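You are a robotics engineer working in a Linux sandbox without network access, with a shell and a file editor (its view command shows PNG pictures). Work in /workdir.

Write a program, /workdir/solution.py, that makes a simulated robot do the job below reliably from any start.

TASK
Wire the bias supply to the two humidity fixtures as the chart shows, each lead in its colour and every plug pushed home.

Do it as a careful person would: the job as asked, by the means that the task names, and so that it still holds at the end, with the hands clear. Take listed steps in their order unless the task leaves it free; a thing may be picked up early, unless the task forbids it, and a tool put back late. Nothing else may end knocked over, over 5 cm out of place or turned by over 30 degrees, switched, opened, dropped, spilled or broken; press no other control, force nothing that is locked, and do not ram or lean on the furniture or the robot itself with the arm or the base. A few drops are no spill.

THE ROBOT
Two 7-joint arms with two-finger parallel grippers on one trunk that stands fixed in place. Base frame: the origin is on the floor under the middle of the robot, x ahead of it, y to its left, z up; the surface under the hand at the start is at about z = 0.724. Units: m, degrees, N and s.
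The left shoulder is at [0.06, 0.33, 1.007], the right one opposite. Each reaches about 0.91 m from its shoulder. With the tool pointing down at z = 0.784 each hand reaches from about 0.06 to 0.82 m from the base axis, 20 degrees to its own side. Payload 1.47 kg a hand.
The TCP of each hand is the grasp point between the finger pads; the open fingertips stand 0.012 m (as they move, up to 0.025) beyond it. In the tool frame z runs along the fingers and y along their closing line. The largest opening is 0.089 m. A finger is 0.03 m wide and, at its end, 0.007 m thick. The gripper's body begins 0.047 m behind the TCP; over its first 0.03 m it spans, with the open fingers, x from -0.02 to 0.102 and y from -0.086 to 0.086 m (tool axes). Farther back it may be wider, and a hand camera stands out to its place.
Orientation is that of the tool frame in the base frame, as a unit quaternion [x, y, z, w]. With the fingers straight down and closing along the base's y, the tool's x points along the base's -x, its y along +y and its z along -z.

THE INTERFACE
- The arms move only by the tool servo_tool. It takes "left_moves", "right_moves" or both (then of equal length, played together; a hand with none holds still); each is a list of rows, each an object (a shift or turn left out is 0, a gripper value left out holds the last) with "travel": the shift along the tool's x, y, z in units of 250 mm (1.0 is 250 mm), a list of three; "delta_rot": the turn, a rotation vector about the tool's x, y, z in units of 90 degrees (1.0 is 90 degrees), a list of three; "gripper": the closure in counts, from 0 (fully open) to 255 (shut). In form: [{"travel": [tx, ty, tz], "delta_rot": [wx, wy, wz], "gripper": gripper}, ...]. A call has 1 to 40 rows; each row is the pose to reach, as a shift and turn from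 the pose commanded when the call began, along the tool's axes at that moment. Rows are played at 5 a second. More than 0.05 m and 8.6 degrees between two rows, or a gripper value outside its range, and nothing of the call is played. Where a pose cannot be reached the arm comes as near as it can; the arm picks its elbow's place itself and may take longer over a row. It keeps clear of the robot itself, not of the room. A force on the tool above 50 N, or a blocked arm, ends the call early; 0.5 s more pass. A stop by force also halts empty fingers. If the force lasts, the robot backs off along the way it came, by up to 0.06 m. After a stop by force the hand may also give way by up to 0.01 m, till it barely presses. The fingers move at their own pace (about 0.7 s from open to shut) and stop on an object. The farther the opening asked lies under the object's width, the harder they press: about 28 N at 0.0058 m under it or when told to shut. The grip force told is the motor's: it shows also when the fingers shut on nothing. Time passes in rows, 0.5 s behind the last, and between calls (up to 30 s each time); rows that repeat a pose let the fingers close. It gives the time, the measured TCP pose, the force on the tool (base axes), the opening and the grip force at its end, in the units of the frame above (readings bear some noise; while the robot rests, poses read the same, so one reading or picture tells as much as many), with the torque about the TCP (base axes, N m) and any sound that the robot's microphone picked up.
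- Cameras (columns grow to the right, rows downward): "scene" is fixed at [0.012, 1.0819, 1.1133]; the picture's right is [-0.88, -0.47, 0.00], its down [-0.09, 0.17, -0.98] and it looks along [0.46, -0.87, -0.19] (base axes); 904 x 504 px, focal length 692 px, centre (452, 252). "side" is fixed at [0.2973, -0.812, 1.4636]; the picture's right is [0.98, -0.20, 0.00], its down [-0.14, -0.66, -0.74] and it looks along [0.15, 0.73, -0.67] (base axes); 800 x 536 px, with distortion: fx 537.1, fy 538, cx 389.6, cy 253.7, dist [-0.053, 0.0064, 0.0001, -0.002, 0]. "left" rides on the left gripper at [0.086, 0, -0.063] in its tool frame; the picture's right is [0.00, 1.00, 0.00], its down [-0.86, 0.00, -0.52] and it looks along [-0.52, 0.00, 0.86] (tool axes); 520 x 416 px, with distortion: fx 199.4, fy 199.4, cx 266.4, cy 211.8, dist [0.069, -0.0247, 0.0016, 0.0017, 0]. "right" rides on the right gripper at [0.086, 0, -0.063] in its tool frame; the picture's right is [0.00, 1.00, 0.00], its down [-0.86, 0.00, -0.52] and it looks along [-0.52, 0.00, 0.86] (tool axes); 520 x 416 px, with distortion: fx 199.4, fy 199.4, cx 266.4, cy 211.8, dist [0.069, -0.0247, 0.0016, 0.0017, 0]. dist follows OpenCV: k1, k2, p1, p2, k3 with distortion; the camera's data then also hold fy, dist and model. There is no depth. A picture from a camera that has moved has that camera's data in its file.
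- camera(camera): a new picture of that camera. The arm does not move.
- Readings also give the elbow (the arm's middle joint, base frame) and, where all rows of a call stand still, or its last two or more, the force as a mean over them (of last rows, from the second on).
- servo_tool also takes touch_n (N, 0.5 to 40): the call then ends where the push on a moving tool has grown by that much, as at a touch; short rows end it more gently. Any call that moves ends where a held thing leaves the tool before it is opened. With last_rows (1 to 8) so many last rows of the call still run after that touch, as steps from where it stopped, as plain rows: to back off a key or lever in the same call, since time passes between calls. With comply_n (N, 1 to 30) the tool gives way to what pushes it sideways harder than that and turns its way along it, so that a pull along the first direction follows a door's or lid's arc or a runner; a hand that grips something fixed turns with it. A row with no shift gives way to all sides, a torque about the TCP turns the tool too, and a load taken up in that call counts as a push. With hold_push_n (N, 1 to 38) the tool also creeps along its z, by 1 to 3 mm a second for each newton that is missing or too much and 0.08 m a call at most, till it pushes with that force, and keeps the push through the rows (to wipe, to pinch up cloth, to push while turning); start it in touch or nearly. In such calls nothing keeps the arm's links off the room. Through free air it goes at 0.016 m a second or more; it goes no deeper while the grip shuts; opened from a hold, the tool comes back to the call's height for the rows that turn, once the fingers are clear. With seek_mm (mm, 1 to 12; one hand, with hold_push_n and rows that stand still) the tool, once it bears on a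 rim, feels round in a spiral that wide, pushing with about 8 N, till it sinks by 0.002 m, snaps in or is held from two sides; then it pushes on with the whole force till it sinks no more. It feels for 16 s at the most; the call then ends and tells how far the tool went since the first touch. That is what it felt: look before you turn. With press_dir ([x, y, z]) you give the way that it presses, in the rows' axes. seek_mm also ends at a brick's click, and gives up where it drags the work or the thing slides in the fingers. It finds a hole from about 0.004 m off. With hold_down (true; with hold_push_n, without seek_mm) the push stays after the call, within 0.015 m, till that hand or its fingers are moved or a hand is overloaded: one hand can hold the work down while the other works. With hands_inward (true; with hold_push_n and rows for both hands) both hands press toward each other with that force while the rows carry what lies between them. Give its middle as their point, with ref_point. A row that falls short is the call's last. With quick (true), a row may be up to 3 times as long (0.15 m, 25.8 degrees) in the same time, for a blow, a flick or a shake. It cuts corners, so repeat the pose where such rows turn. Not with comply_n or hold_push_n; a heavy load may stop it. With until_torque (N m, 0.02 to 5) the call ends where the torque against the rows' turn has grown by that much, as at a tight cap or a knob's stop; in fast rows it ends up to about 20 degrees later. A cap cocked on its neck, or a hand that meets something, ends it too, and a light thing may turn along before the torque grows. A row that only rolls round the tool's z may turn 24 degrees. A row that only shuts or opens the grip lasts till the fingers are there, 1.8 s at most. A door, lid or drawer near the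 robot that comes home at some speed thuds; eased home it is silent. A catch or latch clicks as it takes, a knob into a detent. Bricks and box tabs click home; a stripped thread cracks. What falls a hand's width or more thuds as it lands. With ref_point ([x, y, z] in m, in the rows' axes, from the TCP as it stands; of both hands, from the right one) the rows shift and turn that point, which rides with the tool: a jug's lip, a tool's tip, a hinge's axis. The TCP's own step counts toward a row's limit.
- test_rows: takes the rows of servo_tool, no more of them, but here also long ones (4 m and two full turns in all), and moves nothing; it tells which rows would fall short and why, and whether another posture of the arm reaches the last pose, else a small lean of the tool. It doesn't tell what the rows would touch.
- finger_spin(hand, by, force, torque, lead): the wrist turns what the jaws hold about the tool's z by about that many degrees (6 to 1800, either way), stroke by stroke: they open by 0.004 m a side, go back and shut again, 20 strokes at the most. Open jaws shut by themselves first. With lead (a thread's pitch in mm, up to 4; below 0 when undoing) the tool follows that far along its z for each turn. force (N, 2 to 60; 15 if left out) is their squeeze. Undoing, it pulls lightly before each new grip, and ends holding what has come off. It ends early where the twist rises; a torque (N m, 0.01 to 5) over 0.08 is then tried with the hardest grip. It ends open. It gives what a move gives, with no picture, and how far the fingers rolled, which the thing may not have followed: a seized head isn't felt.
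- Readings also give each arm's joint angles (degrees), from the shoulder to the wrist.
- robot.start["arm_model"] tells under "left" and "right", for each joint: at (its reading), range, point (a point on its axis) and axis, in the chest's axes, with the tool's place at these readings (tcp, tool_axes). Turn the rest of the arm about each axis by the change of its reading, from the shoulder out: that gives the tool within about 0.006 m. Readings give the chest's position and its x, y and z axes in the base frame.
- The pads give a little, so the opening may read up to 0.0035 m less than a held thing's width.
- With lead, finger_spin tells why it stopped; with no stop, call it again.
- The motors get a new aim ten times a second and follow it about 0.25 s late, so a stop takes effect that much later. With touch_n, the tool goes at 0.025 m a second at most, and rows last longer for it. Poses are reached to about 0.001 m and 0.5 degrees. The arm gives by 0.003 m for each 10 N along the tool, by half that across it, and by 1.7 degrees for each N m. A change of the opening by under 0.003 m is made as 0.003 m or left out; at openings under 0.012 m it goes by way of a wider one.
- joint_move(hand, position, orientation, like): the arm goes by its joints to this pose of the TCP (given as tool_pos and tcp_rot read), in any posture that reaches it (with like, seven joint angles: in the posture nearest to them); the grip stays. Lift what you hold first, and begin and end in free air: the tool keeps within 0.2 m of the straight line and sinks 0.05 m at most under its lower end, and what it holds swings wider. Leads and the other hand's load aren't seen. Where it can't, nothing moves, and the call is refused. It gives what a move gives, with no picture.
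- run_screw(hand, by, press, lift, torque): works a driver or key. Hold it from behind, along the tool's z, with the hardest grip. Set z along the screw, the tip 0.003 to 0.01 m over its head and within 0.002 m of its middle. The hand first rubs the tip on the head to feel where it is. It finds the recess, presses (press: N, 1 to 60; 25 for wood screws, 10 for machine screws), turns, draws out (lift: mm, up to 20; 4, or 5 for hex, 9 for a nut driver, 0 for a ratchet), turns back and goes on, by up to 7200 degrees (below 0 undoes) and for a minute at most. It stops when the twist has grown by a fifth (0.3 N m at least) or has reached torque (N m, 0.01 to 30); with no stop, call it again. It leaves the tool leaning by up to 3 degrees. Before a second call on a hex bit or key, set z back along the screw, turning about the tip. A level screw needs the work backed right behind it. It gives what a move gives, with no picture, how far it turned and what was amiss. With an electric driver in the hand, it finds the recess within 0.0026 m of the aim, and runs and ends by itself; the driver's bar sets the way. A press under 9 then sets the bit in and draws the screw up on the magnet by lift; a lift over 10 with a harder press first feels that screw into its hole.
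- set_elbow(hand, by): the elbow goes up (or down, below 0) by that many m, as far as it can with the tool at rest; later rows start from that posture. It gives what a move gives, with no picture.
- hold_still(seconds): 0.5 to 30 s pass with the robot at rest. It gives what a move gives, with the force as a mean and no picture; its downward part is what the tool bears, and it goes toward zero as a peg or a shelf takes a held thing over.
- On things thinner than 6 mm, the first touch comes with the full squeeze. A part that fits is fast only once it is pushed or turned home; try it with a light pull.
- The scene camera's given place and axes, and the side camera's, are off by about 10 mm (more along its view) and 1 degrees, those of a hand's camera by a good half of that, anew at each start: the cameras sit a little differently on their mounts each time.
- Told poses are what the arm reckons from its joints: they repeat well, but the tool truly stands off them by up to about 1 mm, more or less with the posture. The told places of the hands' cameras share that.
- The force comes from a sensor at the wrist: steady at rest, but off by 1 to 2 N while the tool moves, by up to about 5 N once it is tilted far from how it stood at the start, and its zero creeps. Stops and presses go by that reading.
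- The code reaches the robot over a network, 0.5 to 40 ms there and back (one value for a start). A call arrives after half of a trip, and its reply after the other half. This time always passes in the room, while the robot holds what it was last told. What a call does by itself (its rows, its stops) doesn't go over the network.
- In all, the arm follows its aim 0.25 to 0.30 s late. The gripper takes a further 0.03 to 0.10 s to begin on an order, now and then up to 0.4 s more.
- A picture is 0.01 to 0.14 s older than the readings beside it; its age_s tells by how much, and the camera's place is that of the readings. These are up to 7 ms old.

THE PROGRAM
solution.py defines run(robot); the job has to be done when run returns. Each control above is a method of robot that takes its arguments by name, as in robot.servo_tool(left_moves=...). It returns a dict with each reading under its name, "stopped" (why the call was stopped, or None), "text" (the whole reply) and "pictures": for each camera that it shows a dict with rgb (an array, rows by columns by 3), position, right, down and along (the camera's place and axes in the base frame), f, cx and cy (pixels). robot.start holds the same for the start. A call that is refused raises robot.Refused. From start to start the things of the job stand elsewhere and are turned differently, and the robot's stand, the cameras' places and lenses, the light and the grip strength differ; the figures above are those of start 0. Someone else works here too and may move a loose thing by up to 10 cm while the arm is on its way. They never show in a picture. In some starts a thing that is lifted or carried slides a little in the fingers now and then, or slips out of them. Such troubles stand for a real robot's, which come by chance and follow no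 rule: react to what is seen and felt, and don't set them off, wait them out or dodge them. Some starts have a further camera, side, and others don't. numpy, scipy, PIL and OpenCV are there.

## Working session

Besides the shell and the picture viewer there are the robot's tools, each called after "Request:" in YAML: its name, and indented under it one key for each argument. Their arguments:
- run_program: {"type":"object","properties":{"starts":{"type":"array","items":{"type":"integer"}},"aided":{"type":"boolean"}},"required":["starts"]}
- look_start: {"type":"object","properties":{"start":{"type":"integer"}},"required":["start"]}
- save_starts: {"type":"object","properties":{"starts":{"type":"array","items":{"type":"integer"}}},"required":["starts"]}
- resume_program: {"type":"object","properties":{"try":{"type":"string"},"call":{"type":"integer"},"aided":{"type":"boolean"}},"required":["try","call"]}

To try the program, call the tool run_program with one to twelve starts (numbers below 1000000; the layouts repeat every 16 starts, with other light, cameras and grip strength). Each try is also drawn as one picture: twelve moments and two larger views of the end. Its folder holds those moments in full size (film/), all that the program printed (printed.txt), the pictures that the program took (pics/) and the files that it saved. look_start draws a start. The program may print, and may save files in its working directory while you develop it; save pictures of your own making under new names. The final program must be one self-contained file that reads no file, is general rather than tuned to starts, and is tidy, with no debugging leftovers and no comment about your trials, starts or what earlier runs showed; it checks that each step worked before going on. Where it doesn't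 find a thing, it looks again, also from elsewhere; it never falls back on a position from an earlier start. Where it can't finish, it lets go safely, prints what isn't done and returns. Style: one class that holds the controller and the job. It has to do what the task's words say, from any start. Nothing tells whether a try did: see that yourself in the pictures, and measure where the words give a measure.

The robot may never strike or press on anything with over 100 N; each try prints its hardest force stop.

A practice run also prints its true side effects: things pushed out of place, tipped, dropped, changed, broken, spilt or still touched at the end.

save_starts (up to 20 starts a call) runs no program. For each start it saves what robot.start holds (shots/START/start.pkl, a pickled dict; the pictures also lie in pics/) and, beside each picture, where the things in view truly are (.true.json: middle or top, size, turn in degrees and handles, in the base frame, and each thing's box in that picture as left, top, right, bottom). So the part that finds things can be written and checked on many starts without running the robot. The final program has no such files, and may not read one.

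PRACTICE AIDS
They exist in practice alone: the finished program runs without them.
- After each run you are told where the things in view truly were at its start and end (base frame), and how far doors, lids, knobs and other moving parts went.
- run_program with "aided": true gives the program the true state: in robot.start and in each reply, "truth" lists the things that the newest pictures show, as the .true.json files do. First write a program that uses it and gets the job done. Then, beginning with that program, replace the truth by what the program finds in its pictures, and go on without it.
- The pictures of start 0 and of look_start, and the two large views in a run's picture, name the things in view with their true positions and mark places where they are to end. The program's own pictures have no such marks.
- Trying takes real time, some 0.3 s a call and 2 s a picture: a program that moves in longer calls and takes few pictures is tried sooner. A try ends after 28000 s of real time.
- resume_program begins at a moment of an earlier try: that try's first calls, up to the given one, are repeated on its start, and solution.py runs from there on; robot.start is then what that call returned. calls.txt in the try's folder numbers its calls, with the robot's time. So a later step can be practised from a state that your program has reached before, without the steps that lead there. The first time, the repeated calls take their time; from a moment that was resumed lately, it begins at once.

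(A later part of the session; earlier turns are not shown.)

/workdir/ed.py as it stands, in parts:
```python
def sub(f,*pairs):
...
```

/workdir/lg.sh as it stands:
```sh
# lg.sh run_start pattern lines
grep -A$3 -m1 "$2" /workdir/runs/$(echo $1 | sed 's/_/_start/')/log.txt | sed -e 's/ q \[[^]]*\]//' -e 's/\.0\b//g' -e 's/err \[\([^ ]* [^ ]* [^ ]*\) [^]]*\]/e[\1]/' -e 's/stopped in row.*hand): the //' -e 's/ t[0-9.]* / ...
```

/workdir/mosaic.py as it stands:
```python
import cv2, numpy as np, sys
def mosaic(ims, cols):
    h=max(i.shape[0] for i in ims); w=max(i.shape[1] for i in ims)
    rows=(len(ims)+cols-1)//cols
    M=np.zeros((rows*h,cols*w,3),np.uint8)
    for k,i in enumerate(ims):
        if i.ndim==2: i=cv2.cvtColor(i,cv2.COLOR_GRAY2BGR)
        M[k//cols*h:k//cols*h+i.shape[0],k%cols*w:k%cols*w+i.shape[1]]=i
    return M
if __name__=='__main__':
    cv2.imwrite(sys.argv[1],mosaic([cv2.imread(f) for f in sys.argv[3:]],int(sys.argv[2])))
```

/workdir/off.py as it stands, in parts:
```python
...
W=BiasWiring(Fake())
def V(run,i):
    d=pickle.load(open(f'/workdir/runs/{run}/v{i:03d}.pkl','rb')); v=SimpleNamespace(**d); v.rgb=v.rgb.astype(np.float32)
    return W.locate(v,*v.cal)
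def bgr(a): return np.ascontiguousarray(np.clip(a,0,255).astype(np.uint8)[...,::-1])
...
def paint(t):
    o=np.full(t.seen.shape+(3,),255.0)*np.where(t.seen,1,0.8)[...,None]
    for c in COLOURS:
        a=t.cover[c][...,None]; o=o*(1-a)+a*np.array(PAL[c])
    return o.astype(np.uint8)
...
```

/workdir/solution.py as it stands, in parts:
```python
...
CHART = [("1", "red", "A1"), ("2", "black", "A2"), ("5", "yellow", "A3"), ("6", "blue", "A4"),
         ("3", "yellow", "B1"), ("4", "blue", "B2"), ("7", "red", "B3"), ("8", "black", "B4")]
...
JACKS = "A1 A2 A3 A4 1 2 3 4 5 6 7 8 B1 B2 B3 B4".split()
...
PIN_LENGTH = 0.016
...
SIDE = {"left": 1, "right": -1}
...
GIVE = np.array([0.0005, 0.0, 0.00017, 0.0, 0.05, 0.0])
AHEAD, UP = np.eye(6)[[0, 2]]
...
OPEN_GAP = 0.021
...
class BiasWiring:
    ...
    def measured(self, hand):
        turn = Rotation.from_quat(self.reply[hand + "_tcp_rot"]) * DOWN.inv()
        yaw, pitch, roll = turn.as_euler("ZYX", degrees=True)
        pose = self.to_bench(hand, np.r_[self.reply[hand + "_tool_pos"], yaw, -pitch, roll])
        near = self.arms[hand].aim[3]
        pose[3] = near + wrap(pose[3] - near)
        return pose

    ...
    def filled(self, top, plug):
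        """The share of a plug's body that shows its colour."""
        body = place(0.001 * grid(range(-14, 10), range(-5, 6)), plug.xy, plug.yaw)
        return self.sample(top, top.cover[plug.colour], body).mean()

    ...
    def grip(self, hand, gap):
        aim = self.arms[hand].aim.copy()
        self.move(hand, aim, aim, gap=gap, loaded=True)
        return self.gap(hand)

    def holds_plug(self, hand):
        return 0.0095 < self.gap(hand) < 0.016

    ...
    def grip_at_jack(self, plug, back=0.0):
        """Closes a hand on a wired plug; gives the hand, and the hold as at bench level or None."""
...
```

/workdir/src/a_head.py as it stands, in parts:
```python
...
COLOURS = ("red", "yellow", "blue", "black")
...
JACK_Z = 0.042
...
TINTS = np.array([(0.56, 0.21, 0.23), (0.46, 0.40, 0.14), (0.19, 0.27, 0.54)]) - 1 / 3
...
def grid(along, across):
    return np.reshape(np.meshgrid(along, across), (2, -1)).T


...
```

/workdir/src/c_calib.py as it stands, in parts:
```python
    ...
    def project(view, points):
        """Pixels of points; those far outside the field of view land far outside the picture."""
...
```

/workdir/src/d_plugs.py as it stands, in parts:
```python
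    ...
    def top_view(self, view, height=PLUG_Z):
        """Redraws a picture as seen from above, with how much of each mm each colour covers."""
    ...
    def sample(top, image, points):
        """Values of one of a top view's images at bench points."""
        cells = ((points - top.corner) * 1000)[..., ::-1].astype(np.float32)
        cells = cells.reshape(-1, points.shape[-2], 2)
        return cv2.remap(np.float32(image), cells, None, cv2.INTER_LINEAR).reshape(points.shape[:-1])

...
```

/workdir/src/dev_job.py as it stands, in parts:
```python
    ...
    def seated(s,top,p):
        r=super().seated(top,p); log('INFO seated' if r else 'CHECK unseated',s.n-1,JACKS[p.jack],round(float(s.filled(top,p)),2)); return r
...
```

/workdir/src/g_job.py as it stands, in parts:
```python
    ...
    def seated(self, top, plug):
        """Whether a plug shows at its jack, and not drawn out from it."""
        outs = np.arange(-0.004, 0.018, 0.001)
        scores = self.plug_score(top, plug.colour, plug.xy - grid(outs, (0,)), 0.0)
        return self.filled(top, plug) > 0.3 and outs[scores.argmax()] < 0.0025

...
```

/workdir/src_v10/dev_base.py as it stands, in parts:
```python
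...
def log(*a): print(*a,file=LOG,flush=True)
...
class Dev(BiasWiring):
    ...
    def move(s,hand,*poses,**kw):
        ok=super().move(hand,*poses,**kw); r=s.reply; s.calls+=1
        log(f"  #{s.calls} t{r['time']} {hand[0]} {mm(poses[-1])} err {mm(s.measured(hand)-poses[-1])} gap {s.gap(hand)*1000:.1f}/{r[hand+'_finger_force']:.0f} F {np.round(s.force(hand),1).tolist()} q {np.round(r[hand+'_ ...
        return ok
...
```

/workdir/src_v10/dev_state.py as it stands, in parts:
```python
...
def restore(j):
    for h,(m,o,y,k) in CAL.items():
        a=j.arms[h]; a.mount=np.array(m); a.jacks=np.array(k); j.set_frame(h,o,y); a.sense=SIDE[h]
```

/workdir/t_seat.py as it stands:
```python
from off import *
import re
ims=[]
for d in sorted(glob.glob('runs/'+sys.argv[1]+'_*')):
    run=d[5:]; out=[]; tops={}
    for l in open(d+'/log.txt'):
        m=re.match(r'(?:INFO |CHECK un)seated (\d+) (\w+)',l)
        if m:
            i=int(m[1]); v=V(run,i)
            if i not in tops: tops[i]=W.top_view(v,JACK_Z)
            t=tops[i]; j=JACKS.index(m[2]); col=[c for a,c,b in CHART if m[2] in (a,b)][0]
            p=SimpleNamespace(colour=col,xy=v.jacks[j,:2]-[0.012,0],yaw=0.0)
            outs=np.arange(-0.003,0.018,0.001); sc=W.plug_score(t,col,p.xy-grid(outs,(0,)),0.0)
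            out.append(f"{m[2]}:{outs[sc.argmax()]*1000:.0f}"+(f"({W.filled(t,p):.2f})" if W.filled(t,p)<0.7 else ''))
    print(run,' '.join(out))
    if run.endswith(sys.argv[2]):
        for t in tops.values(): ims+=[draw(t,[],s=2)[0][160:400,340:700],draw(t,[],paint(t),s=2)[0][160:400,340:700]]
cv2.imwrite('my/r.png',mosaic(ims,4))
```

View /workdir/my/r.png

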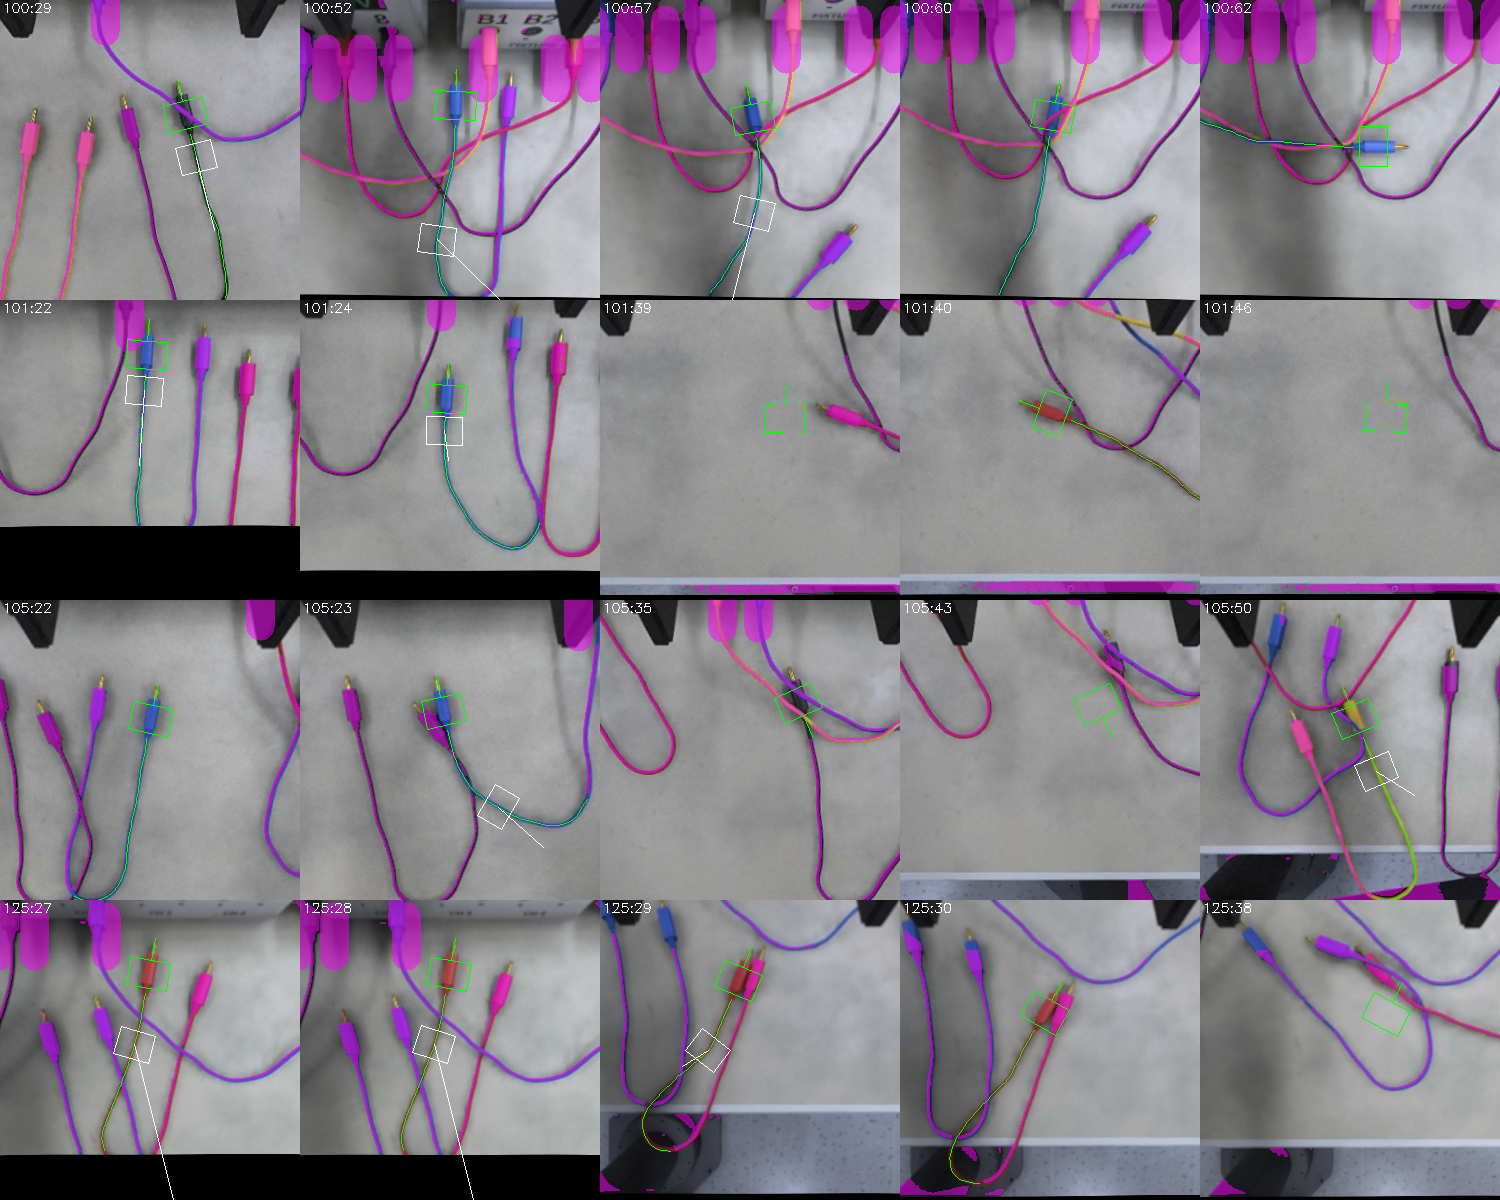

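```bash
cd /workdir && cat mkstate.py; cut -c1-200 src/dev_state.py; cat src/dev_exp.py; tail -4 runs/014_start133/calls.txt; python t_seat.py 014 133 | cut -c1-160
```

```text
# mkstate.py run lastview  -> src/dev_state.py with calibration
from off import *
run,last=sys.argv[1],int(sys.argv[2]); C={}
for i in range(14,last+1):
    v=V(run,i); C[v.hand]=(v.cal[0].tolist(),v.cal[1].tolist(),float(v.cal[2]),v.jacks.tolist())
open('src/dev_state.py','w').write('CAL='+repr(C)+'''
def restore(j):
    for h,(m,o,y,k) in CAL.items():
        a=j.arms[h]; a.mount=np.array(m); a.jacks=np.array(k); j.set_frame(h,o,y); a.sense=SIDE[h]
''')
CAL={'right': ([-0.0020725848270051633, -0.002007074069960254, -0.00018823940460979552, 0.010940901603276786, -0.0034000918071950908, 0.003371134406552256], [0.6344955476998311, -0.07982289272421367, 
def restore(j):
    for h,(m,o,y,k) in CAL.items():
        a=j.arms[h]; a.mount=np.array(m); a.jacks=np.array(k); j.set_frame(h,o,y); a.sense=SIDE[h]
def P(c,x,y,yaw,jack): return SimpleNamespace(colour=c,xy=np.array([x,y])/1000,yaw=yaw,jack=JACKS.index(jack),home=False,in_view=True,score=1.5)
def run(robot):
  j=Dev(robot); restore(j); j.arms['right'].resting=True
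  try:
    L=PLUGS
    for a,b in zip(L[::2],L[1::2]): a.mate,b.mate=b,a
    j.plugs=L; D={JACKS[p.jack]:p for p in L}
    def drag(hand,sense,p,length,way):
        j.take_hand(hand,sense); top=j.observe(hand,p.xy); cord=j.trace_cord(top,p); k=min(int(length/CORD_STEP),len(cord)-3)
        xy,yaw=cord[k,:2],wrap(cord[k-1:k+3,2].mean()); log('INFO hold',k,len(cord),mm(xy),yaw)
        if j.reach_margin(hand,sense,pose_at(xy,0,yaw))<-10 and abs(yaw)>45: yaw=wrap(yaw+180)
        j.lower_on(hand,xy,yaw,-0.003 if xy[0]>-0.33 else -0.01); j.grip(hand,0.0)
        j.move(hand,j.arms[hand].aim+[0,0,0.012,0,0,0])
        j.move(hand,j.within_reach(hand,pose_at(xy-way*heading(p.yaw),0.043,yaw)),touch_n=4); j.grip(hand,OPEN_GAP)
        p.xy=p.xy-way*heading(p.yaw); j.observe(hand,p.xy+[0.02,0])
    def wire(hand,sense,p):
        j.take_hand(hand,sense); j.observe(hand,p.xy)
        hand,sense=j.choose_hand(p); j.take_hand(hand,sense); j.observe(hand,p.xy)
        p.level=j.pick(hand,p,0.002,0); j.insert(hand,p,p.level,False); j.observe(hand,p.mate.xy+[0.02,0]); return hand
    drag('left',1,D['A3'],0.185,0.07)
    drag('right',-1,D['7'],0.185,0.085)
    drag('right',-1,D['4'],0.12,0.08)
    p=D['7']; h=wire('right',-1,p)
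    # unplug and hoist
    jack=j.arms[h].jacks[p.jack]; seat=pose_at(jack[:2]-[PIN_TIP-PIN_LENGTH+HOLD,0],p.level+JACK_Z-PLUG_Z)
    j.travel(h,seat+[0,0,0.03,0,0,0],OPEN_GAP); j.move(h,seat,touch_n=4); j.grip(h,0.0); j.move(h,seat-[0.035,0,0,0,0,0],step=0.006); j.shoot(h)
    y=jack[1]-0.0
    j.move(h,pose_at((-0.1,y),0.15),j.within_reach(h,pose_at((-0.17,y+0.12),0.46)),touch_n=5); robot.camera(camera='side')
    j.move(h,j.within_reach(h,pose_at((-0.17,y),0.24)),step=0.015); robot.camera(camera='side')
    p.home=False; p.mate.xy=np.array([-0.22,y+0.12]); j.insert(h,p,p.level,False); j.observe(h,p.mate.xy+[0.04,0])
    wire('right',-1,D['B3']); j.observe('right',np.array([-0.1,-0.18]))
    wire('left',1,D['A3']); wire('left',1,D['5'])
  except Exception:
    import traceback; log(traceback.format_exc()); print(traceback.format_exc()[-400:])
PLUGS=[P('red',-94,389,32,'A1'),P('red',-65,341,30,'1'),P('yellow',-113,273,8,'A3'),P('yellow',-108,234,2,'5'),P('black',-90,179,-18,'A2'),P('black',-118,130,-24,'2'),P('blue',-90,89,-2,'A4'),P('blue',-92,33,-2,'6'),P('red',-117,-28,-16,'7'),P('red',-131,-83,-16,'B3'),P('blue',-127,-132,2,'4'),P('blue',-125,-188,2,'B2'),P('yellow',-73,-234,12,'3'),P('yellow',-59,-289,14,'B1'),P('black',-200,-313,-14,'8'),P('black',-214,-366,-14,'B4')]
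446 887.7 s hold_still
447 887.7 s camera
448 889.7 s servo_tool
449 890.6 s joint_move
014_start100 5:-2 6:-3 7:-3 8:-3(0.61) B1:-2 B2:-3 B3:-3 B4:-2(0.66) 1:-3 2:-2 3:-2 4:-3 A1:-3 A2:-3 A3:-2 A4:-3
014_start101 1:-3 2:-3 3:-2 4:-3 A1:-3 A2:-3 A3:-2 A4:-3 5:-1 6:-2 7:-3 8:-3(0.58) B1:-2 B2:-3 B3:-3 B4:-3(0.40)
014_start105 5:-2 6:-3 7:-3 8:-3(0.60) B1:-2 B2:-3 B3:-3 B4:-2(0.39) 1:-3 2:-3 3:-2 4:-3 A1:-3 A2:-2 A3:-2 A4:-3
014_start107 5:-2 6:-3 7:-3 8:-3(0.67) B1:-2 B2:-3 B3:-3 B4:-3(0.56) 1:-3 2:-3 3:-2 4:-3 A1:-3 A2:-3 A3:-2 A4:-3
014_start111 5:-2 6:-3 7:-3 8:-3(0.64) B1:-1 B2:-3 B3:-2 B4:-2(0.54) 1:-3 2:-3 3:-1 4:-3 A1:-3 A2:-3 A3:-2 A4:-3
014_start125 5:-2 6:-3 7:-2 8:-3(0.69) B1:-2 B2:-3 B3:-3 B4:-3(0.54) 1:-2 2:-2 3:-2 4:-3 A1:-3 A2:-3 A3:-2 A4:-3
014_start128 5:-2 6:-3 7:-3 8:-3(0.61) B1:-2 B2:-3 B3:-3 B4:-2(0.44) 1:-2 2:-2 3:-1 4:-2 A1:-3 A2:-3 A3:-2 A4:-3
014_start133 1:-2 2:-3(0.63) 3:-1 4:-2 A1:-2 A2:-2 A3:-2 A4:-3 5:-2 6:-3 7:-2 8:-3(0.56) B1:-1 B2:-2 B3:-2 B4:-2(0.40)
```

```bash
cd /workdir && sed -i 's/self.filled(top, plug) > 0.3 and/self.filled(top, plug) > 0.25 and/' src/g_job.py && python mkstate.py 014_start133 40 && cat > src/dev_exp.py <<'E'
def run(robot):
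  j=Dev(robot); restore(j)
  for h in SIDE: j.arms[h].resting=True
  try:
    for a,c,b in CHART:
        ends=[SimpleNamespace(colour=c,jack=k,xy=j.arms['left'].jacks[k,:2]-[0.012,0],yaw=0.0,home=True,in_view=False,missing=False,wary=False) for k in sorted(map(JACKS.index,(a,b)))]
        ends[0].mate,ends[1].mate=ends[1],ends[0]; j.plugs+=ends
    D={JACKS[p.jack]:p for p in j.plugs}
    for name,out in (('2',0.011),('7',0.008),('B4',0.035),('A3',0.035)):
        h,g=j.grip_at_jack(D[name]); j.move(h,j.arms[h].aim-out*AHEAD,step=0.003,loaded=True); j.move(h,j.measured(h)); j.grip(h,OPEN_GAP)
    j.prepare=lambda:True
    once=[1]; ins=j.insert
    def insert(*a):
        if once: once.pop(); robot.servo_tool(left_moves=[{"travel":[1,0,0]}])
        return ins(*a)
    j.insert=insert
    j.run()
  except Exception:
    import traceback; log(traceback.format_exc()); print(traceback.format_exc()[-400:])
  log('END',sum(p.home for p in j.plugs),'real 0 sim',j.reply['time'])
E
cat src/[a-z]_*.py src/dev_base.py src/dev_job.py src/dev_state.py src/dev_exp.py > solution.py; python -m py_compile solution.py
```

```text
(no output)
```

Request:
resume_program:
  try: "014_start133"
  call: 449

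```text
start 133: the program ran to its end; ended at 1361 s after 275 calls; force stops 0; side effects: none; picture: runs/015_start133/film.png
truly, at the start (base frame, m): red test lead middle [0.461, 0.24, 0.722]; red banana plug middle [0.582, 0.23, 0.726], turned -108.0 degrees; red banana plug middle [0.565, 0.177, 0.726], turned -108.0 degrees; black test lead middle [0.498, 0.057, 0.722]; black banana plug middle [0.622, 0.084, 0.726], turned -91.0 degrees; black banana plug middle [0.621, 0.028, 0.726], turned -91.0 degrees; yellow test lead middle [0.549, 0.21, 0.724]; yellow banana plug middle [0.673, 0.208, 0.726], turned -108.0 degrees; yellow banana plug middle [0.656, 0.155, 0.726], turned -108.0 degrees; blue test lead middle [0.519, -0.025, 0.723]; blue banana plug middle [0.64, -0.026, 0.726], turned -104.0 degrees; blue banana plug middle [0.626, -0.08, 0.726], turned -104.0 degrees; yellow test lead middle [0.414, -0.298, 0.723]; yellow banana plug middle [0.535, -0.299, 0.726], turned -104.0 degrees; yellow banana plug middle [0.521, -0.354, 0.726], turned -104.0 degrees; blue test lead middle [0.421, -0.195, 0.722]
truly, at the end (base frame, m): red test lead middle [0.599, 0.133, 0.742]; red banana plug middle [0.721, 0.21, 0.762], turned -100.0 degrees; red banana plug middle [0.687, 0.02, 0.762], turned -101.0 degrees; black test lead middle [0.586, 0.09, 0.751]; black banana plug middle [0.716, 0.175, 0.762], turned 80.0 degrees; black banana plug middle [0.672, -0.015, 0.762], turned 75.0 degrees; yellow test lead middle [0.588, 0.023, 0.754]; yellow banana plug middle [0.708, 0.139, 0.762], turned -100.0 degrees; yellow banana plug middle [0.662, -0.121, 0.762], turned -101.0 degrees; blue test lead middle [0.593, -0.01, 0.737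]; blue banana plug middle [0.703, 0.104, 0.762], turned -100.0 degrees; blue banana plug middle [0.655, -0.157, 0.762], turned -101.0 degrees; yellow test lead middle [0.561, -0.17, 0.747]; yellow banana plug middle [0.675, -0.051, 0.762], turned -100.0 degrees; yellow banana plug middle [0.628, -0.311, 0.762], turned -100.0 degrees; blue test lead middle [0.546, -0.198, 0.741]
A move was refused: row 1 steps farther than a row can; nothing moved
```

```bash
cd /workdir && ALL=1 python sm.py 015 | cut -c1-300; grep -B9 -m2 "CHECK pressed \(2\|7\)" runs/015_start133/log.txt | sed -e 's/ q \[[^]]*\]//' -e 's/stopped in row.*hand): the //' | cut -c1-190; python t_seat.py 015 133 | cut -c1-400
```

```text
== 015_start133
CHECK unseated 1 A3 0.0
CHECK unseated 3 B4 0.05
CHECK pressed A3 False
CHECK pressed B4 False
bla>8 S8:B4(-25,-300,-28)c1991 pull S9:B4(-44,-299,-28)c1299 pull S10:B4(-62,-290,-30)c257 pull S11:B4(-61,-290,-28)c255 PICKFAIL S12:B4(-62,-290,-30)c276 pull S13:B4(-62,-289,-30)c225 PICKFAIL S14:B4(-62,-289,-30)c242 pull S15:B4(-60,-289,-34)c428 PICKFAIL S16:B4(-60,-290,-34)c441 HOIST <#181 pop> 
yel>A3 S27:A3(-92,247,30)c0 home True
END 16 real 0 sim 13 1361.2 pulls 8 grip 28 outs 0
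015_start133 1:-3 2:-1(0.58) 3:-2 4:-2 A1:-3 A2:-3 A3:11(0.00) A4:-3 5:-2 6:-3 7:0 8:-3(0.58) B1:-1 B2:-2 B3:-2 B4:-2(0.05) 5:-2 6:-3 7:0 8:-3(0.62) B1:-1 B2:-3 B3:-3 B4:-3(0.40) 1:-3 2:-1(0.46) 3:-2 4:-2 A1:-2 A2:-3 A4:-3 1:-3 2:-1(0.50) 3:-2 4:-2 A1:-3 A2:-3 A3:-2 A4:-3 5:-1 6:-3 7:0 8:-3(0.61) B1:-1 B2:-3 B3:-3 B4:-2(0.38)
```

```bash
cd /workdir && head -18 runs/015_start133/log.txt | sed -e 's/ q \[[^]]*\]//' -e 's/stopped in row.*hand): the //' | cut -c1-150; python - <<'E'
from off import *
ims=[]
for run,ids in (('014_start133',None),('015_start133',(0,2))):
    n=len(glob.glob(f'runs/{run}/v*.pkl')); ids=ids or (n-4,n-2)
    for i in ids:
        v=V(run,i); t=W.top_view(v,JACK_Z); y=0.072*SIDE[v.hand]
        c=np.int32((np.array([-0.06,y-0.07])-t.corner)*1000)
        for im in (bgr(t.rgb*170),paint(t)):
            ims.append(cv2.resize(im[c[0]:c[0]+80,c[1]:c[1]+140][::-1,::-1],None,fx=2.6,fy=2.6))
cv2.imwrite('my/r.png',mosaic(ims,4))
E
```

```text
  #1 t894.4 r [-20.1 90.1 113.0 0.0 0.0 0.0] err [-1.0 -0.5 -0.4 -0.1 -0.1 -0.0] gap 20.7/0 F [0.0, 0.5, -0.6]   
  #2 t896.9 r [-20.1 90.1 63.0 0.0 0.0 0.0] err [-0.2 -0.0 -0.7 -0.1 -0.1 -0.0] gap 20.7/0 F [0.2, -0.3, -0.5]   
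  #3 t898.1 r [-20.2 90.1 62.8 -0.0 -0.0 -0.0] err [-0.4 -0.5 0.4 -0.2 -0.2 -0.0] gap 12.8/28 F [-0.1, -1.5, -0.5]   
  #4 t899.5 r [-31.2 90.1 62.8 -0.0 -0.0 -0.0] err [1.6 -0.6 0.2 -0.1 0.1 0.1] gap 12.8/28 F [4.6, 1.2, -0.9]   
  #5 t900.2 r [-29.6 89.5 63.0 -0.1 0.1 0.1] err [0.0 0.0 0.0 -0.1 -0.0 0.0] gap 12.8/28 F [1.0, -0.5, -1.0]   
  #6 t901.4 r [-29.6 89.5 63.0 -0.1 0.1 0.1] err [0.0 0.0 0.0 0.0 -0.1 -0.0] gap 20.4/0 F [0.8, -0.1, -1.0]   
  #7 t904.0 r [-29.6 89.5 115.0 -0.1 0.1 0.1] err [-0.3 -0.1 0.4 0.0 -0.1 -0.0] gap 20.4/0 F [0.4, 0.2, -0.8]   
  #8 t906.3 r [-20.1 -89.9 113.0 0.0 0.0 0.0] err [0.2 1.3 -0.6 -0.1 0.1 0.1] gap 20.4/0 F [0.3, -0.4, -0.5]   
  #9 t909.7 r [-20.1 -89.9 63.0 0.0 0.0 0.0] err [0.5 -0.4 0.3 -0.1 0.1 0.1] gap 20.4/0 F [0.1, -0.3, -0.2]   
  #10 t910.8 r [-20.0 -90.0 63.1 -0.0 0.0 0.0] err [0.4 -0.4 0.1 -0.1 0.1 0.1] gap 12.1/28 F [0.0, -0.7, -0.4]   
  #11 t912.0 r [-28.0 -90.0 63.1 -0.0 0.0 0.0] err [5.0 -0.9 -0.2 -0.1 0.5 0.2] gap 12.1/28 F [11.0, 3.6, -0.6]   
  #12 t913.5 r [-22.9 -90.9 62.9 -0.1 0.5 0.3] err [-0.1 -0.1 0.0 0.1 -0.1 0.1] gap 12.1/28 F [-0.9, 1.9, -0.5]   
  #13 t915.5 r [-23.0 -90.9 62.9 -0.1 0.5 0.3] err [0.2 -0.4 0.0 -0.0 -0.1 0.1] gap 20.7/0 F [0.2, -0.4, -0.6]   
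  #14 t918.1 r [-23.0 -90.9 115.0 -0.1 0.5 0.3] err [0.1 -0.7 0.3 0.1 0.0 0.1] gap 20.7/0 F [0.2, -0.4, -0.5]   
  #15 t919.9 r [-19.9 -319.0 113.0 0.0 0.0 0.0] err [-0.4 -0.0 1.0 0.1 0.0 -0.1] gap 20.7/0 F [0.4, -0.1, -1.0]   
  #16 t922.4 r [-19.9 -319.0 63.0 0.0 0.0 0.0] err [0.5 0.3 -0.1 0.1 -0.1 -0.2] gap 20.7/0 F [0.4, 0.1, -0.9]   
  #17 t923.6 r [-19.8 -318.9 63.0 0.0 -0.0 -0.1] err [0.2 -0.6 0.2 -0.1 -0.1 -0.3] gap 12.1/27 F [-0.2, -2.4, -0.4]   
  #18 t926.5 r [-54.8 -318.9 63.0 0.0 -0.0 -0.1] err [0.7 -0.4 0.2 -0.0 -0.1 -0.2] gap 12.1/29 F [0.2, 0.0, -0.9] pop  
```

View /workdir/my/r.png

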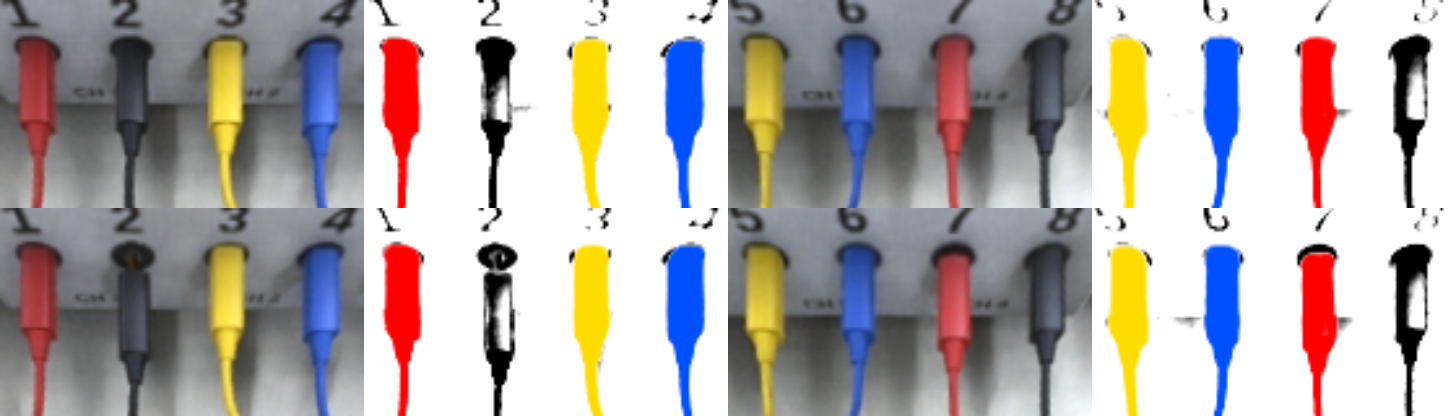

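```bash
cd /workdir && cat > t_seat.py <<'E'
from off import *
import re
R=[]
for a in sys.argv[1:]:
  for d in sorted(glob.glob('runs/'+a+'_*')):
    run=d[5:]; tops={}
    for l in open(d+'/log.txt'):
        m=re.match(r'(?:INFO |CHECK un)seated (\d+) (\w+)',l)
        if m:
            i=int(m[1]); v=V(run,i)
            if i not in tops: tops[i]=W.top_view(v,JACK_Z)
            t=tops[i]; j=JACKS.index(m[2]); col=[c for a,c,b in CHART if m[2] in (a,b)][0]
            xy=v.jacks[j,:2]-[0.012,0]
            along=np.arange(-0.036,0,0.00025)
            w=W.sample(t,t.cover[col],(xy+grid(along,0.001*np.arange(-7,8))).reshape(15,-1,2)).sum(0)
            sl=(xy-t.eye[:2])/t.eye[2]
            R.append((run,i,m[2],col,1000*along[np.argmax(w>9)],sl[0],abs(sl[1])))
pickle.dump(R,open('/tmp/R.pkl','wb'))
for c in COLOURS:
    A=np.array([r[4:] for r in R if r[3]==c]); f=least_squares(lambda p:p[0]+p[1]*(A[:,1]-0.55)+p[2]*(A[:,2]-0.2)-A[:,0],[0,0,0],loss='cauchy',f_scale=0.5)
    print(c,len(A),f.x.round(1),np.percentile(A[:,0],[5,25,50,75,95]),np.percentile(A[:,1],[0,50,100]).round(2))
med=np.median([r[4] for r in R])
print([(r[0][:3]+r[0][9:],r[1],r[2],round(float(r[4]),1)) for r in R if abs(r[4]-med)>1.6])
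E
python t_seat.py 010 014 015
```

```text
red 92 [-20.4  -6.4   0.8] [-21.75 -20.75 -20.5  -20.   -19.5 ] [0.46 0.56 0.72]
yellow 91 [-21.7  -8.1  -1.8] [-23.25 -22.5  -22.   -21.25 -20.75] [0.46 0.56 0.72]
blue 92 [-20.9  -6.8  -0.1] [-22.25   -21.5    -20.75   -20.5    -19.8875] [0.46 0.56 0.72]
black 92 [-19.6  -3.5   0.2] [-21.3625 -20.0625 -19.75   -19.25   -19.    ] [0.46 0.56 0.72]
[('01020', 78, 'A2', -19.0), ('01020', 79, '5', -23.2), ('01026', 43, '8', -18.7), ('01027', 49, '5', -22.7), ('01028', 47, '5', -22.7), ('01028', 49, '2', -19.0), ('01029', 60, '8', -18.7), ('01029', 62, '2', -19.0), ('01030', 45, '8', -18.7), ('01030', 46, 'B4', -19.0), ('01030', 47, '2', -19.0), ('01031', 73, '5', -23.0), ('01031', 75, '3', -22.7), ('01031', 75, '4', -23.2), ('01032', 62, '5', -22.7), ('01032', 62, '8', -19.0), ('01032', 64, '3', -23.2), ('01032', 64, '4', -23.2), ('01039', 49, '5', -23.0), ('01039', 49, '8', -19.0), ('01039', 52, 'A2', -19.0), ('01040', 58, '8', -19.0), ('01040', 60, '2', -18.7), ('014100', 64, '5', -23.2), ('014100', 65, 'B4', -19.0), ('014101', 60, 'A3', -22.5), ('014101', 61, '5', -23.2), ('014101', 62, 'B1', -23.0), ('014105', 63, '5', -22.7), ('014105', 63, '8', -19.0), ('014105', 65, '3', -22.5), ('014107', 46, '5', -23.7), ('014111', 49, 'B1', -22.7), ('014111', 50, '3', -24.5), ('014111', 50, '4', -22.5), ('014125', 61, '5', -23.0), ('014125', 63, '3', -23.5), ('014128', 44, '5', -22.5), ('014128', 46, '3', -22.5), ('014133', 52, '5', -22.5), ('015133', 0, '2', -28.2), ('015133', 1, 'A2', -19.0), ('015133', 1, 'A3', -36.0), ('015133', 2, '5', -22.5), ('015133', 2, '7', -23.7), ('015133', 3, 'B4', -36.0), ('015133', 21, '5', -22.7), ('015133', 21, '7', -24.0), ('015133', 23, '2', -29.0), ('015133', 28, '2', -28.7), ('015133', 30, '5', -23.0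), ('015133', 30, '7', -24.2), ('015133', 31, 'B1', -22.5)]
```

```bash
cd /workdir && cat > zs.py <<'E'
from off import *
ims=[]
for a in sys.argv[1:]:
    run,i=a.split(':'); v=V(run.replace('_','_start'),int(i)); y=min((0.072,0.265,-0.072,-0.265),key=lambda y:abs(y-v.tool[1]))
    X,Y=np.mgrid[0.015:-0.05:-0.0002,y+0.07:y-0.07:-0.0002]
    px=W.project(v,np.dstack([X,Y,X*0+JACK_Z])).astype(np.float32)
    im=cv2.remap(v.rgb,px,None,cv2.INTER_CUBIC); im=bgr(im*170/np.median(im)); cv2.putText(im,a,(2,12),0,0.45,(255,255,255),1); ims.append(im)
cv2.imwrite('my/r.png',mosaic(ims,2))
E
python zs.py 014_111:50 010_31:75 014_107:46 014_125:63
python - <<'E'
import glob,re,numpy as np
D=[]
for f in glob.glob('/workdir/runs/01[04]_*/log.txt'):
    L=open(f).read().split('\n'); name=''
    for k,l in enumerate(L):
        if l.startswith('SEEN'): name=l.split()[2]
        if 'snap' in l:
            m=re.search(r'\[(\S+) .* (\S+) \S+\] err \[(\S+) .*F \[(\S+),',l)
            if float(m[2])<3.5: D.append((float(m[1])+float(m[3]),float(m[4]),f[14:-8],name))
A=np.array([d[:2] for d in D]); print(len(A),np.percentile(A,[0,5,25,50,75,95,100],axis=0).T.round(1))
print([d for d in D if d[2] in('014_start111','010_start31') and d[3][-2:] in ('>3','>4')])
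for lo in range(-40,0,4):
    s=A[(A[:,1]>=lo)&(A[:,1]<lo+4),0]
    if len(s): print(lo,len(s),np.percentile(s,[0,25,50,75,100]).round(1))
E
```

```text
314 [[-25.  -21.6 -20.7 -20.  -19.5 -18.8 -15.5]
 [-30.2 -23.4 -19.2 -16.  -13.9 -10.6  -6.9]]
[(-19.7, -17.8, '014_start111', 'blue->4'), (-19.8, -15.5, '014_start111', 'yellow->3'), (-20.9, -21.4, '010_start31', 'blue->4'), (-19.9, -17.9, '010_start31', 'yellow->3')]
-32 2 [-19.5 -19.3 -19.1 -18.9 -18.7]
-28 11 [-21.2 -20.6 -20.2 -19.5 -18.2]
-24 53 [-22.3 -20.4 -20.  -19.6 -15.5]
-20 91 [-22.  -20.8 -20.2 -19.7 -18.3]
-16 124 [-21.9 -20.5 -19.9 -19.5 -18.4]
-12 26 [-25.  -21.8 -20.  -19.4 -18.5]
-8 7 [-21.7 -21.4 -21.1 -20.6 -18.7]
```

View /workdir/my/r.png

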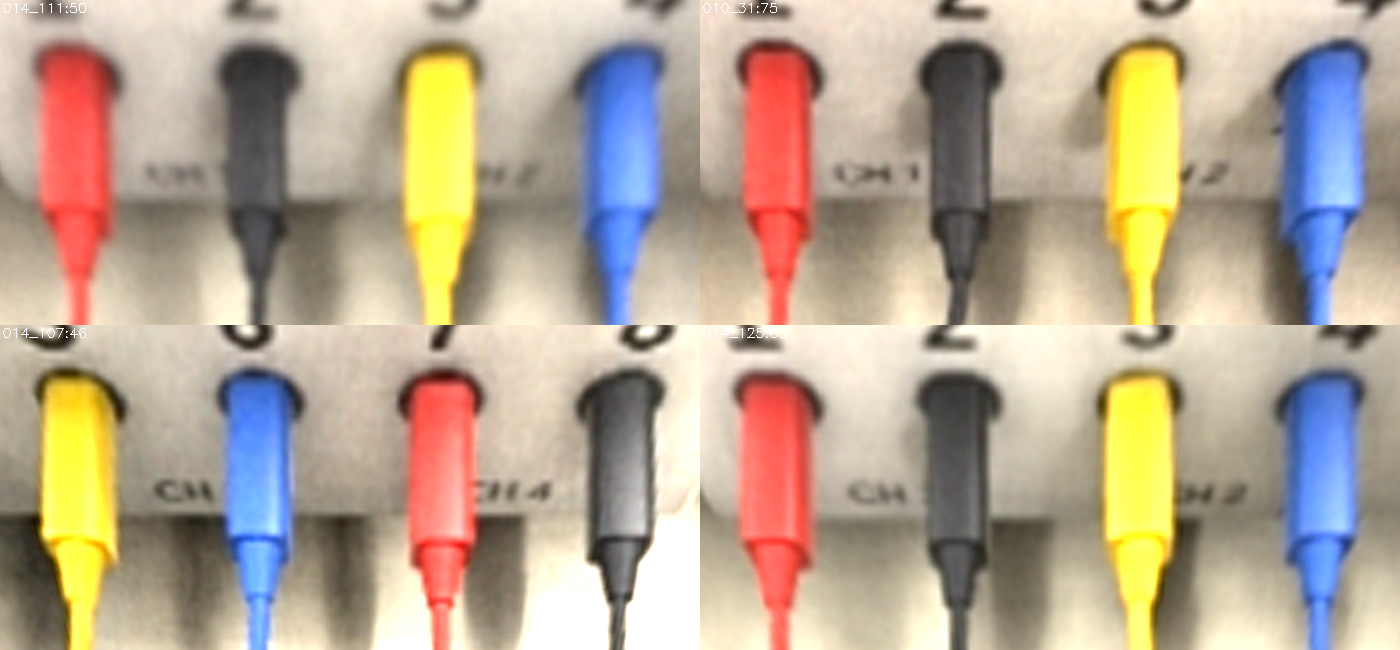

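```bash
cd /workdir && ls runs/014_start111 | grep -v "^[vcs][0-9]" ; ls runs/014_start111/pics | tail -3; cat > t_front.py <<'E'
from off import *
import re
R=[]
for a in sys.argv[1:]:
  for d in sorted(glob.glob('runs/'+a+'_*')):
    run=d[5:]
    for l in open(d+'/log.txt'):
        m=re.match(r'(?:INFO |CHECK un)seated (\d+) (\w+)',l)
        if m:
            i=int(m[1]); v=V(run,i); j=JACKS.index(m[2]); col=[c for a,c,b in CHART if m[2] in (a,b)][0]
            if col=='black': continue
            X,Y=np.mgrid[-0.012:0.006:0.0001,-0.0015:0.0016:0.0005]
            px=W.project(v,np.dstack([X,Y,X*0+0.006])+v.jacks[j]).astype(np.float32)
            rgb=cv2.remap(v.rgb,px,None,cv2.INTER_CUBIC).mean(1); s=rgb@TINTS[COLOURS.index(col)]
            s=(s-s[-10:].mean())/(s[20:60].mean()-s[-10:].mean())
            R.append((run,i,m[2],col,1000*X[40+np.argmax(s[40:]<0.5),0]))
med={c:np.median([r[4] for r in R if r[3]==c]) for c in COLOURS[:3]}; print(med)
E=np.array([r[4]-med[r[3]] for r in R]); print(len(E),np.percentile(E,[1,5,25,75,95,99]).round(2))
print([(r[0][:3]+'_'+r[0][9:],r[1],r[2],round(float(e),1)) for r,e in zip(R,E) if abs(e)>0.55])
E
python t_front.py 010 014 015
python - <<'E'
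import glob,re,numpy as np
D=[]
for f in glob.glob('/workdir/runs/01[04]_*/log.txt'):
    L=open(f).read().split('\n'); name=''
    for k,l in enumerate(L):
        if l.startswith('SEEN'): name=l.split()[2]
        if 'snap' in l: D.append((float(re.search(r'F \[(\S+),',L[k+1])[1]),f[14:-8],name))
print(np.percentile([d[0] for d in D],[0,5,25,50,75,95,100])); print(sorted(D)[-4:])
E
ALL=1 python sm.py 014_111 | cut -c1-200
```

```text
calls.txt
film
film.png
log.txt
pics
printed.txt
solution.py
493_left.png
496_left.json
496_left.png
{'red': np.float64(-0.5500000000000002), 'yellow': np.float64(-0.5999999999999999), 'blue': np.float64(-0.29999999999999993)}
275 [-1.46 -0.6  -0.25  0.2   0.55  0.74]
[('010_27', 52, 'A4', -0.9), ('010_29', 63, 'A1', -0.6), ('010_30', 45, '6', -0.8), ('010_30', 47, '1', 0.6), ('010_30', 47, '3', 0.6), ('010_31', 74, 'B2', 0.6), ('010_31', 74, 'B3', 0.6), ('010_31', 75, '4', 0.6), ('010_31', 76, 'A4', -0.7), ('010_32', 63, 'B2', -0.6), ('010_39', 51, '1', -1.1), ('010_40', 59, 'B1', -0.7), ('010_40', 61, 'A4', -0.9), ('010_41', 70, '6', -0.7), ('010_41', 71, 'B2', -0.6), ('014_100', 65, 'B1', 0.7), ('014_100', 65, 'B3', 1.1), ('014_101', 62, 'B2', 0.7), ('014_101', 62, 'B3', 0.9), ('014_105', 63, '5', 0.6), ('014_105', 63, '7', 0.6), ('014_105', 64, 'B3', 0.6), ('014_111', 49, 'B1', -0.6), ('014_111', 50, '3', -0.8), ('014_125', 63, '1', -0.6), ('014_128', 47, 'A1', 0.6), ('014_128', 47, 'A3', 0.7), ('014_133', 50, '4', -0.8), ('014_133', 53, 'B2', -0.6), ('015_133', 1, 'A3', 3.0), ('015_133', 2, '7', -2.6), ('015_133', 21, '7', -2.3), ('015_133', 22, 'B1', -0.6), ('015_133', 23, '4', -0.6), ('015_133', 24, 'A1', -0.6), ('015_133', 29, 'A4', 0.6), ('015_133', 30, '7', -2.9)]
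[-7.  -2.4 -0.9 -0.3  0.3  1.6  5.4]
[(2.5, '010_start28', 'yellow->3'), (2.6, '010_start32', 'yellow->B1'), (3.9, '010_start20', 'red->1'), (5.4, '010_start32', 'blue->4')]
== 014_start111
bla>A2 S20:2(-85,130,0)c0 home S21:A2(-74,191,36)c0 home True
blu>A4 S22:A4(-91,85,-8)c0 pull S23:6(-99,29,-8)c0 home S24:A4(-99,79,52)c0 home True
yel>A3 S25:5(-64,256,20)c0 pull S26:5(-146,227,38)c78 pull S27:A3(-112,300,18)c0 home S28:5(-208,151,8)c0 home True
red>A1 S29:A1(-191,317,36)c0 home S32:1(-118,121,-38)c218 pull S33:1(-211,270,-86)c0 home True
blu>4 S34:B2(-92,-167,10)c0 home S35:4(-93,-104,52)c0 home True
red>7 S36:7(-129,-14,-12)c0 pull S37:7(-170,0,-14)c0 home S38:B3(-139,-69,-10)c126 pull S40:B3(-193,-132,-66)c0 home True
bla>8 S41:B4(-184,-324,4)c8 home S42:8(-168,-253,40)c28 home True
yel>3 S43:B1(-96,-281,12)c73 pull S44:3(-155,-246,10)c39 pull S45:B1(-235,-340,-18)c0 home S47:3(-227,-190,96)c0 home True
END 16 real 1375.658 778.4 pulls 8 grip 28 outs 0
```

```bash
cd /workdir && sed -i 's/1000\*along\[np.argmax(w>9)\]/1000*along[ndimage.gaussian_filter1d(w,6,order=1).argmax()]/; s/along=np.arange(-0.036,0,0.00025)/along=np.arange(-0.036,-0.014,0.00025)/' t_seat.py && python t_seat.py 010 014 015
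```

```text
red 92 [-20.   -6.9   1.4] [-21.5    -20.3125 -20.     -19.5    -19.    ] [0.46 0.56 0.72]
yellow 91 [-20.3  -7.3  -0.1] [-21.375 -20.75  -20.25  -20.    -19.5  ] [0.46 0.56 0.72]
blue 92 [-20.   -7.    1.6] [-21.5 -20.5 -20.  -19.5 -19. ] [0.46 0.56 0.72]
black 92 [-20.   -4.9   1.7] [-24.7625 -20.5    -20.     -19.5    -19.25  ] [0.46 0.56 0.72]
[('01032', 64, '2', -28.7), ('01032', 64, '4', -21.7), ('014111', 49, 'B1', -21.7), ('014111', 50, '3', -22.5), ('015133', 0, '2', -28.7), ('015133', 1, 'A3', -29.7), ('015133', 2, '7', -23.5), ('015133', 3, 'B2', -21.7), ('015133', 3, 'B4', -36.0), ('015133', 21, '7', -23.5), ('015133', 23, '2', -29.7), ('015133', 28, '2', -29.5), ('015133', 30, '7', -23.7)]
```

```bash
cd /workdir && cat > /tmp/e3.py <<'E'
import sys; sys.path.insert(0,'/workdir')
from ed import sub
sub('e_handle',
(('    def push(','    def insert('),'''    def nudge(self, hand, idle):
        """Pushes some 10 N harder along x, giving way sideways; `idle` is the force in free air."""
        force = self.force(hand) - idle
        goal = self.arms[hand].aim + GIVE * np.clip(MOST_PUSH + force[0], 1, 12)
        goal[1:3] += 0.0004 * force[1:]
        self.move(hand, goal, step=0.006, loaded=True)

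    def bottom_out(self, hand, line, idle):
        """Presses a plug firmly to its shoulder along the line through a pose, and lets it go."""
        for _ in range(7):
            if idle[0] - self.force(hand)[0] > FIRM_PUSH:
                break
            self.nudge(hand, idle)
        self.move(hand, line + (self.measured(hand)[0] - line[0] + 0.0005) * AHEAD, loaded=True)
        self.grip(hand, OPEN_GAP)

    def push(self, hand, mouth):
        """Pushes the held plug along x from the pose that has its tip at the jack's mouth.

        Gives "home" (it snapped in and is let go), "missed" (the tip met the rim) or "stuck".
        """
        idle, depth, outcome = self.force(hand), -1.0, "stuck"
        self.move(hand, mouth + 0.012 * AHEAD, step=0.006, loaded=True)
        for nudges in range(9):
            if self.heard("snap"):
                self.bottom_out(hand, mouth, idle)
                return "home"
            before, depth = depth, self.measured(hand)[0] - mouth[0]
            load = idle[0] - self.force(hand)[0]
            if depth < 0.003 and load > 14:
                outcome = "missed"
                break
            jammed = depth < before + 0.0006 and load > (22 if depth < 0.007 else MOST_PUSH - 4)
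            if jammed or nudges == 8 or depth > PIN_LENGTH + 0.008 or not self.holds_plug(hand):
                break
            self.nudge(hand, idle)
        self.move(hand, mouth + depth * AHEAD, mouth - 0.01 * AHEAD, step=0.01)
        return outcome

'''),
("""                self.grip(hand, OPEN_GAP)
                plug.home, plug.xy""","                plug.home, plug.xy"),
("""            self.move(hand, self.arms[hand].aim + 0.035 * AHEAD, step=0.002, touch_n=25)
            self.grip(hand, OPEN_GAP)
""","            self.bottom_out(hand, self.arms[hand].aim, self.force(hand))\n"))
sub('b_motion',("    def move(self",'''    def heard(self, sound):
        return sound in str(self.reply.get("heard"))

    def move(self'''))
sub('f_free',('"pop" not in str(self.reply.get("heard"))','not self.heard("pop")'))
sub('a_head',("PULLS = 3\n","PULLS = 3\nFIRM_PUSH = 22\nMOST_PUSH = 43\n"),("PIN_TIP = 0.028\n","BODY_REAR = -0.0162\nPIN_TIP = 0.028\n"))
sub('g_job',(('    def seated','    def inspect'),'''    def seated(self, top, plug):
        """Whether a plug shows at its jack, with the rear of its body where it should be."""
        along = np.arange(-0.036, -0.014, 0.00025)
        spots = plug.xy + grid(along, 0.001 * np.arange(-7, 8)).reshape(-1, len(along), 2)
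        width = self.sample(top, top.cover[plug.colour], spots).sum(0)
        rear = along[ndimage.gaussian_filter1d(width, 6, order=1).argmax()]
        parallax = 0.007 * (plug.xy[0] - top.eye[0]) / top.eye[2]
        return self.filled(top, plug) > 0.25 and abs(rear + parallax - BODY_REAR) < 0.0013

'''))
E
python /tmp/e3.py; python - <<'E'
s=open('/workdir/src/dev_exp.py').read()
s=s.replace("(('2',0.011),('7',0.008),('B4',0.035),('A3',0.035))","(('2',0.011),('7',0.008),('B4',0.015),('A3',0.007),('1',0.009))")
open('/workdir/src/dev_exp.py','w').write(s)
E
cat src/[a-z]_*.py src/dev_base.py src/dev_job.py src/dev_state.py src/dev_exp.py > solution.py; python -m py_compile solution.py
```

```text
(no output)
```

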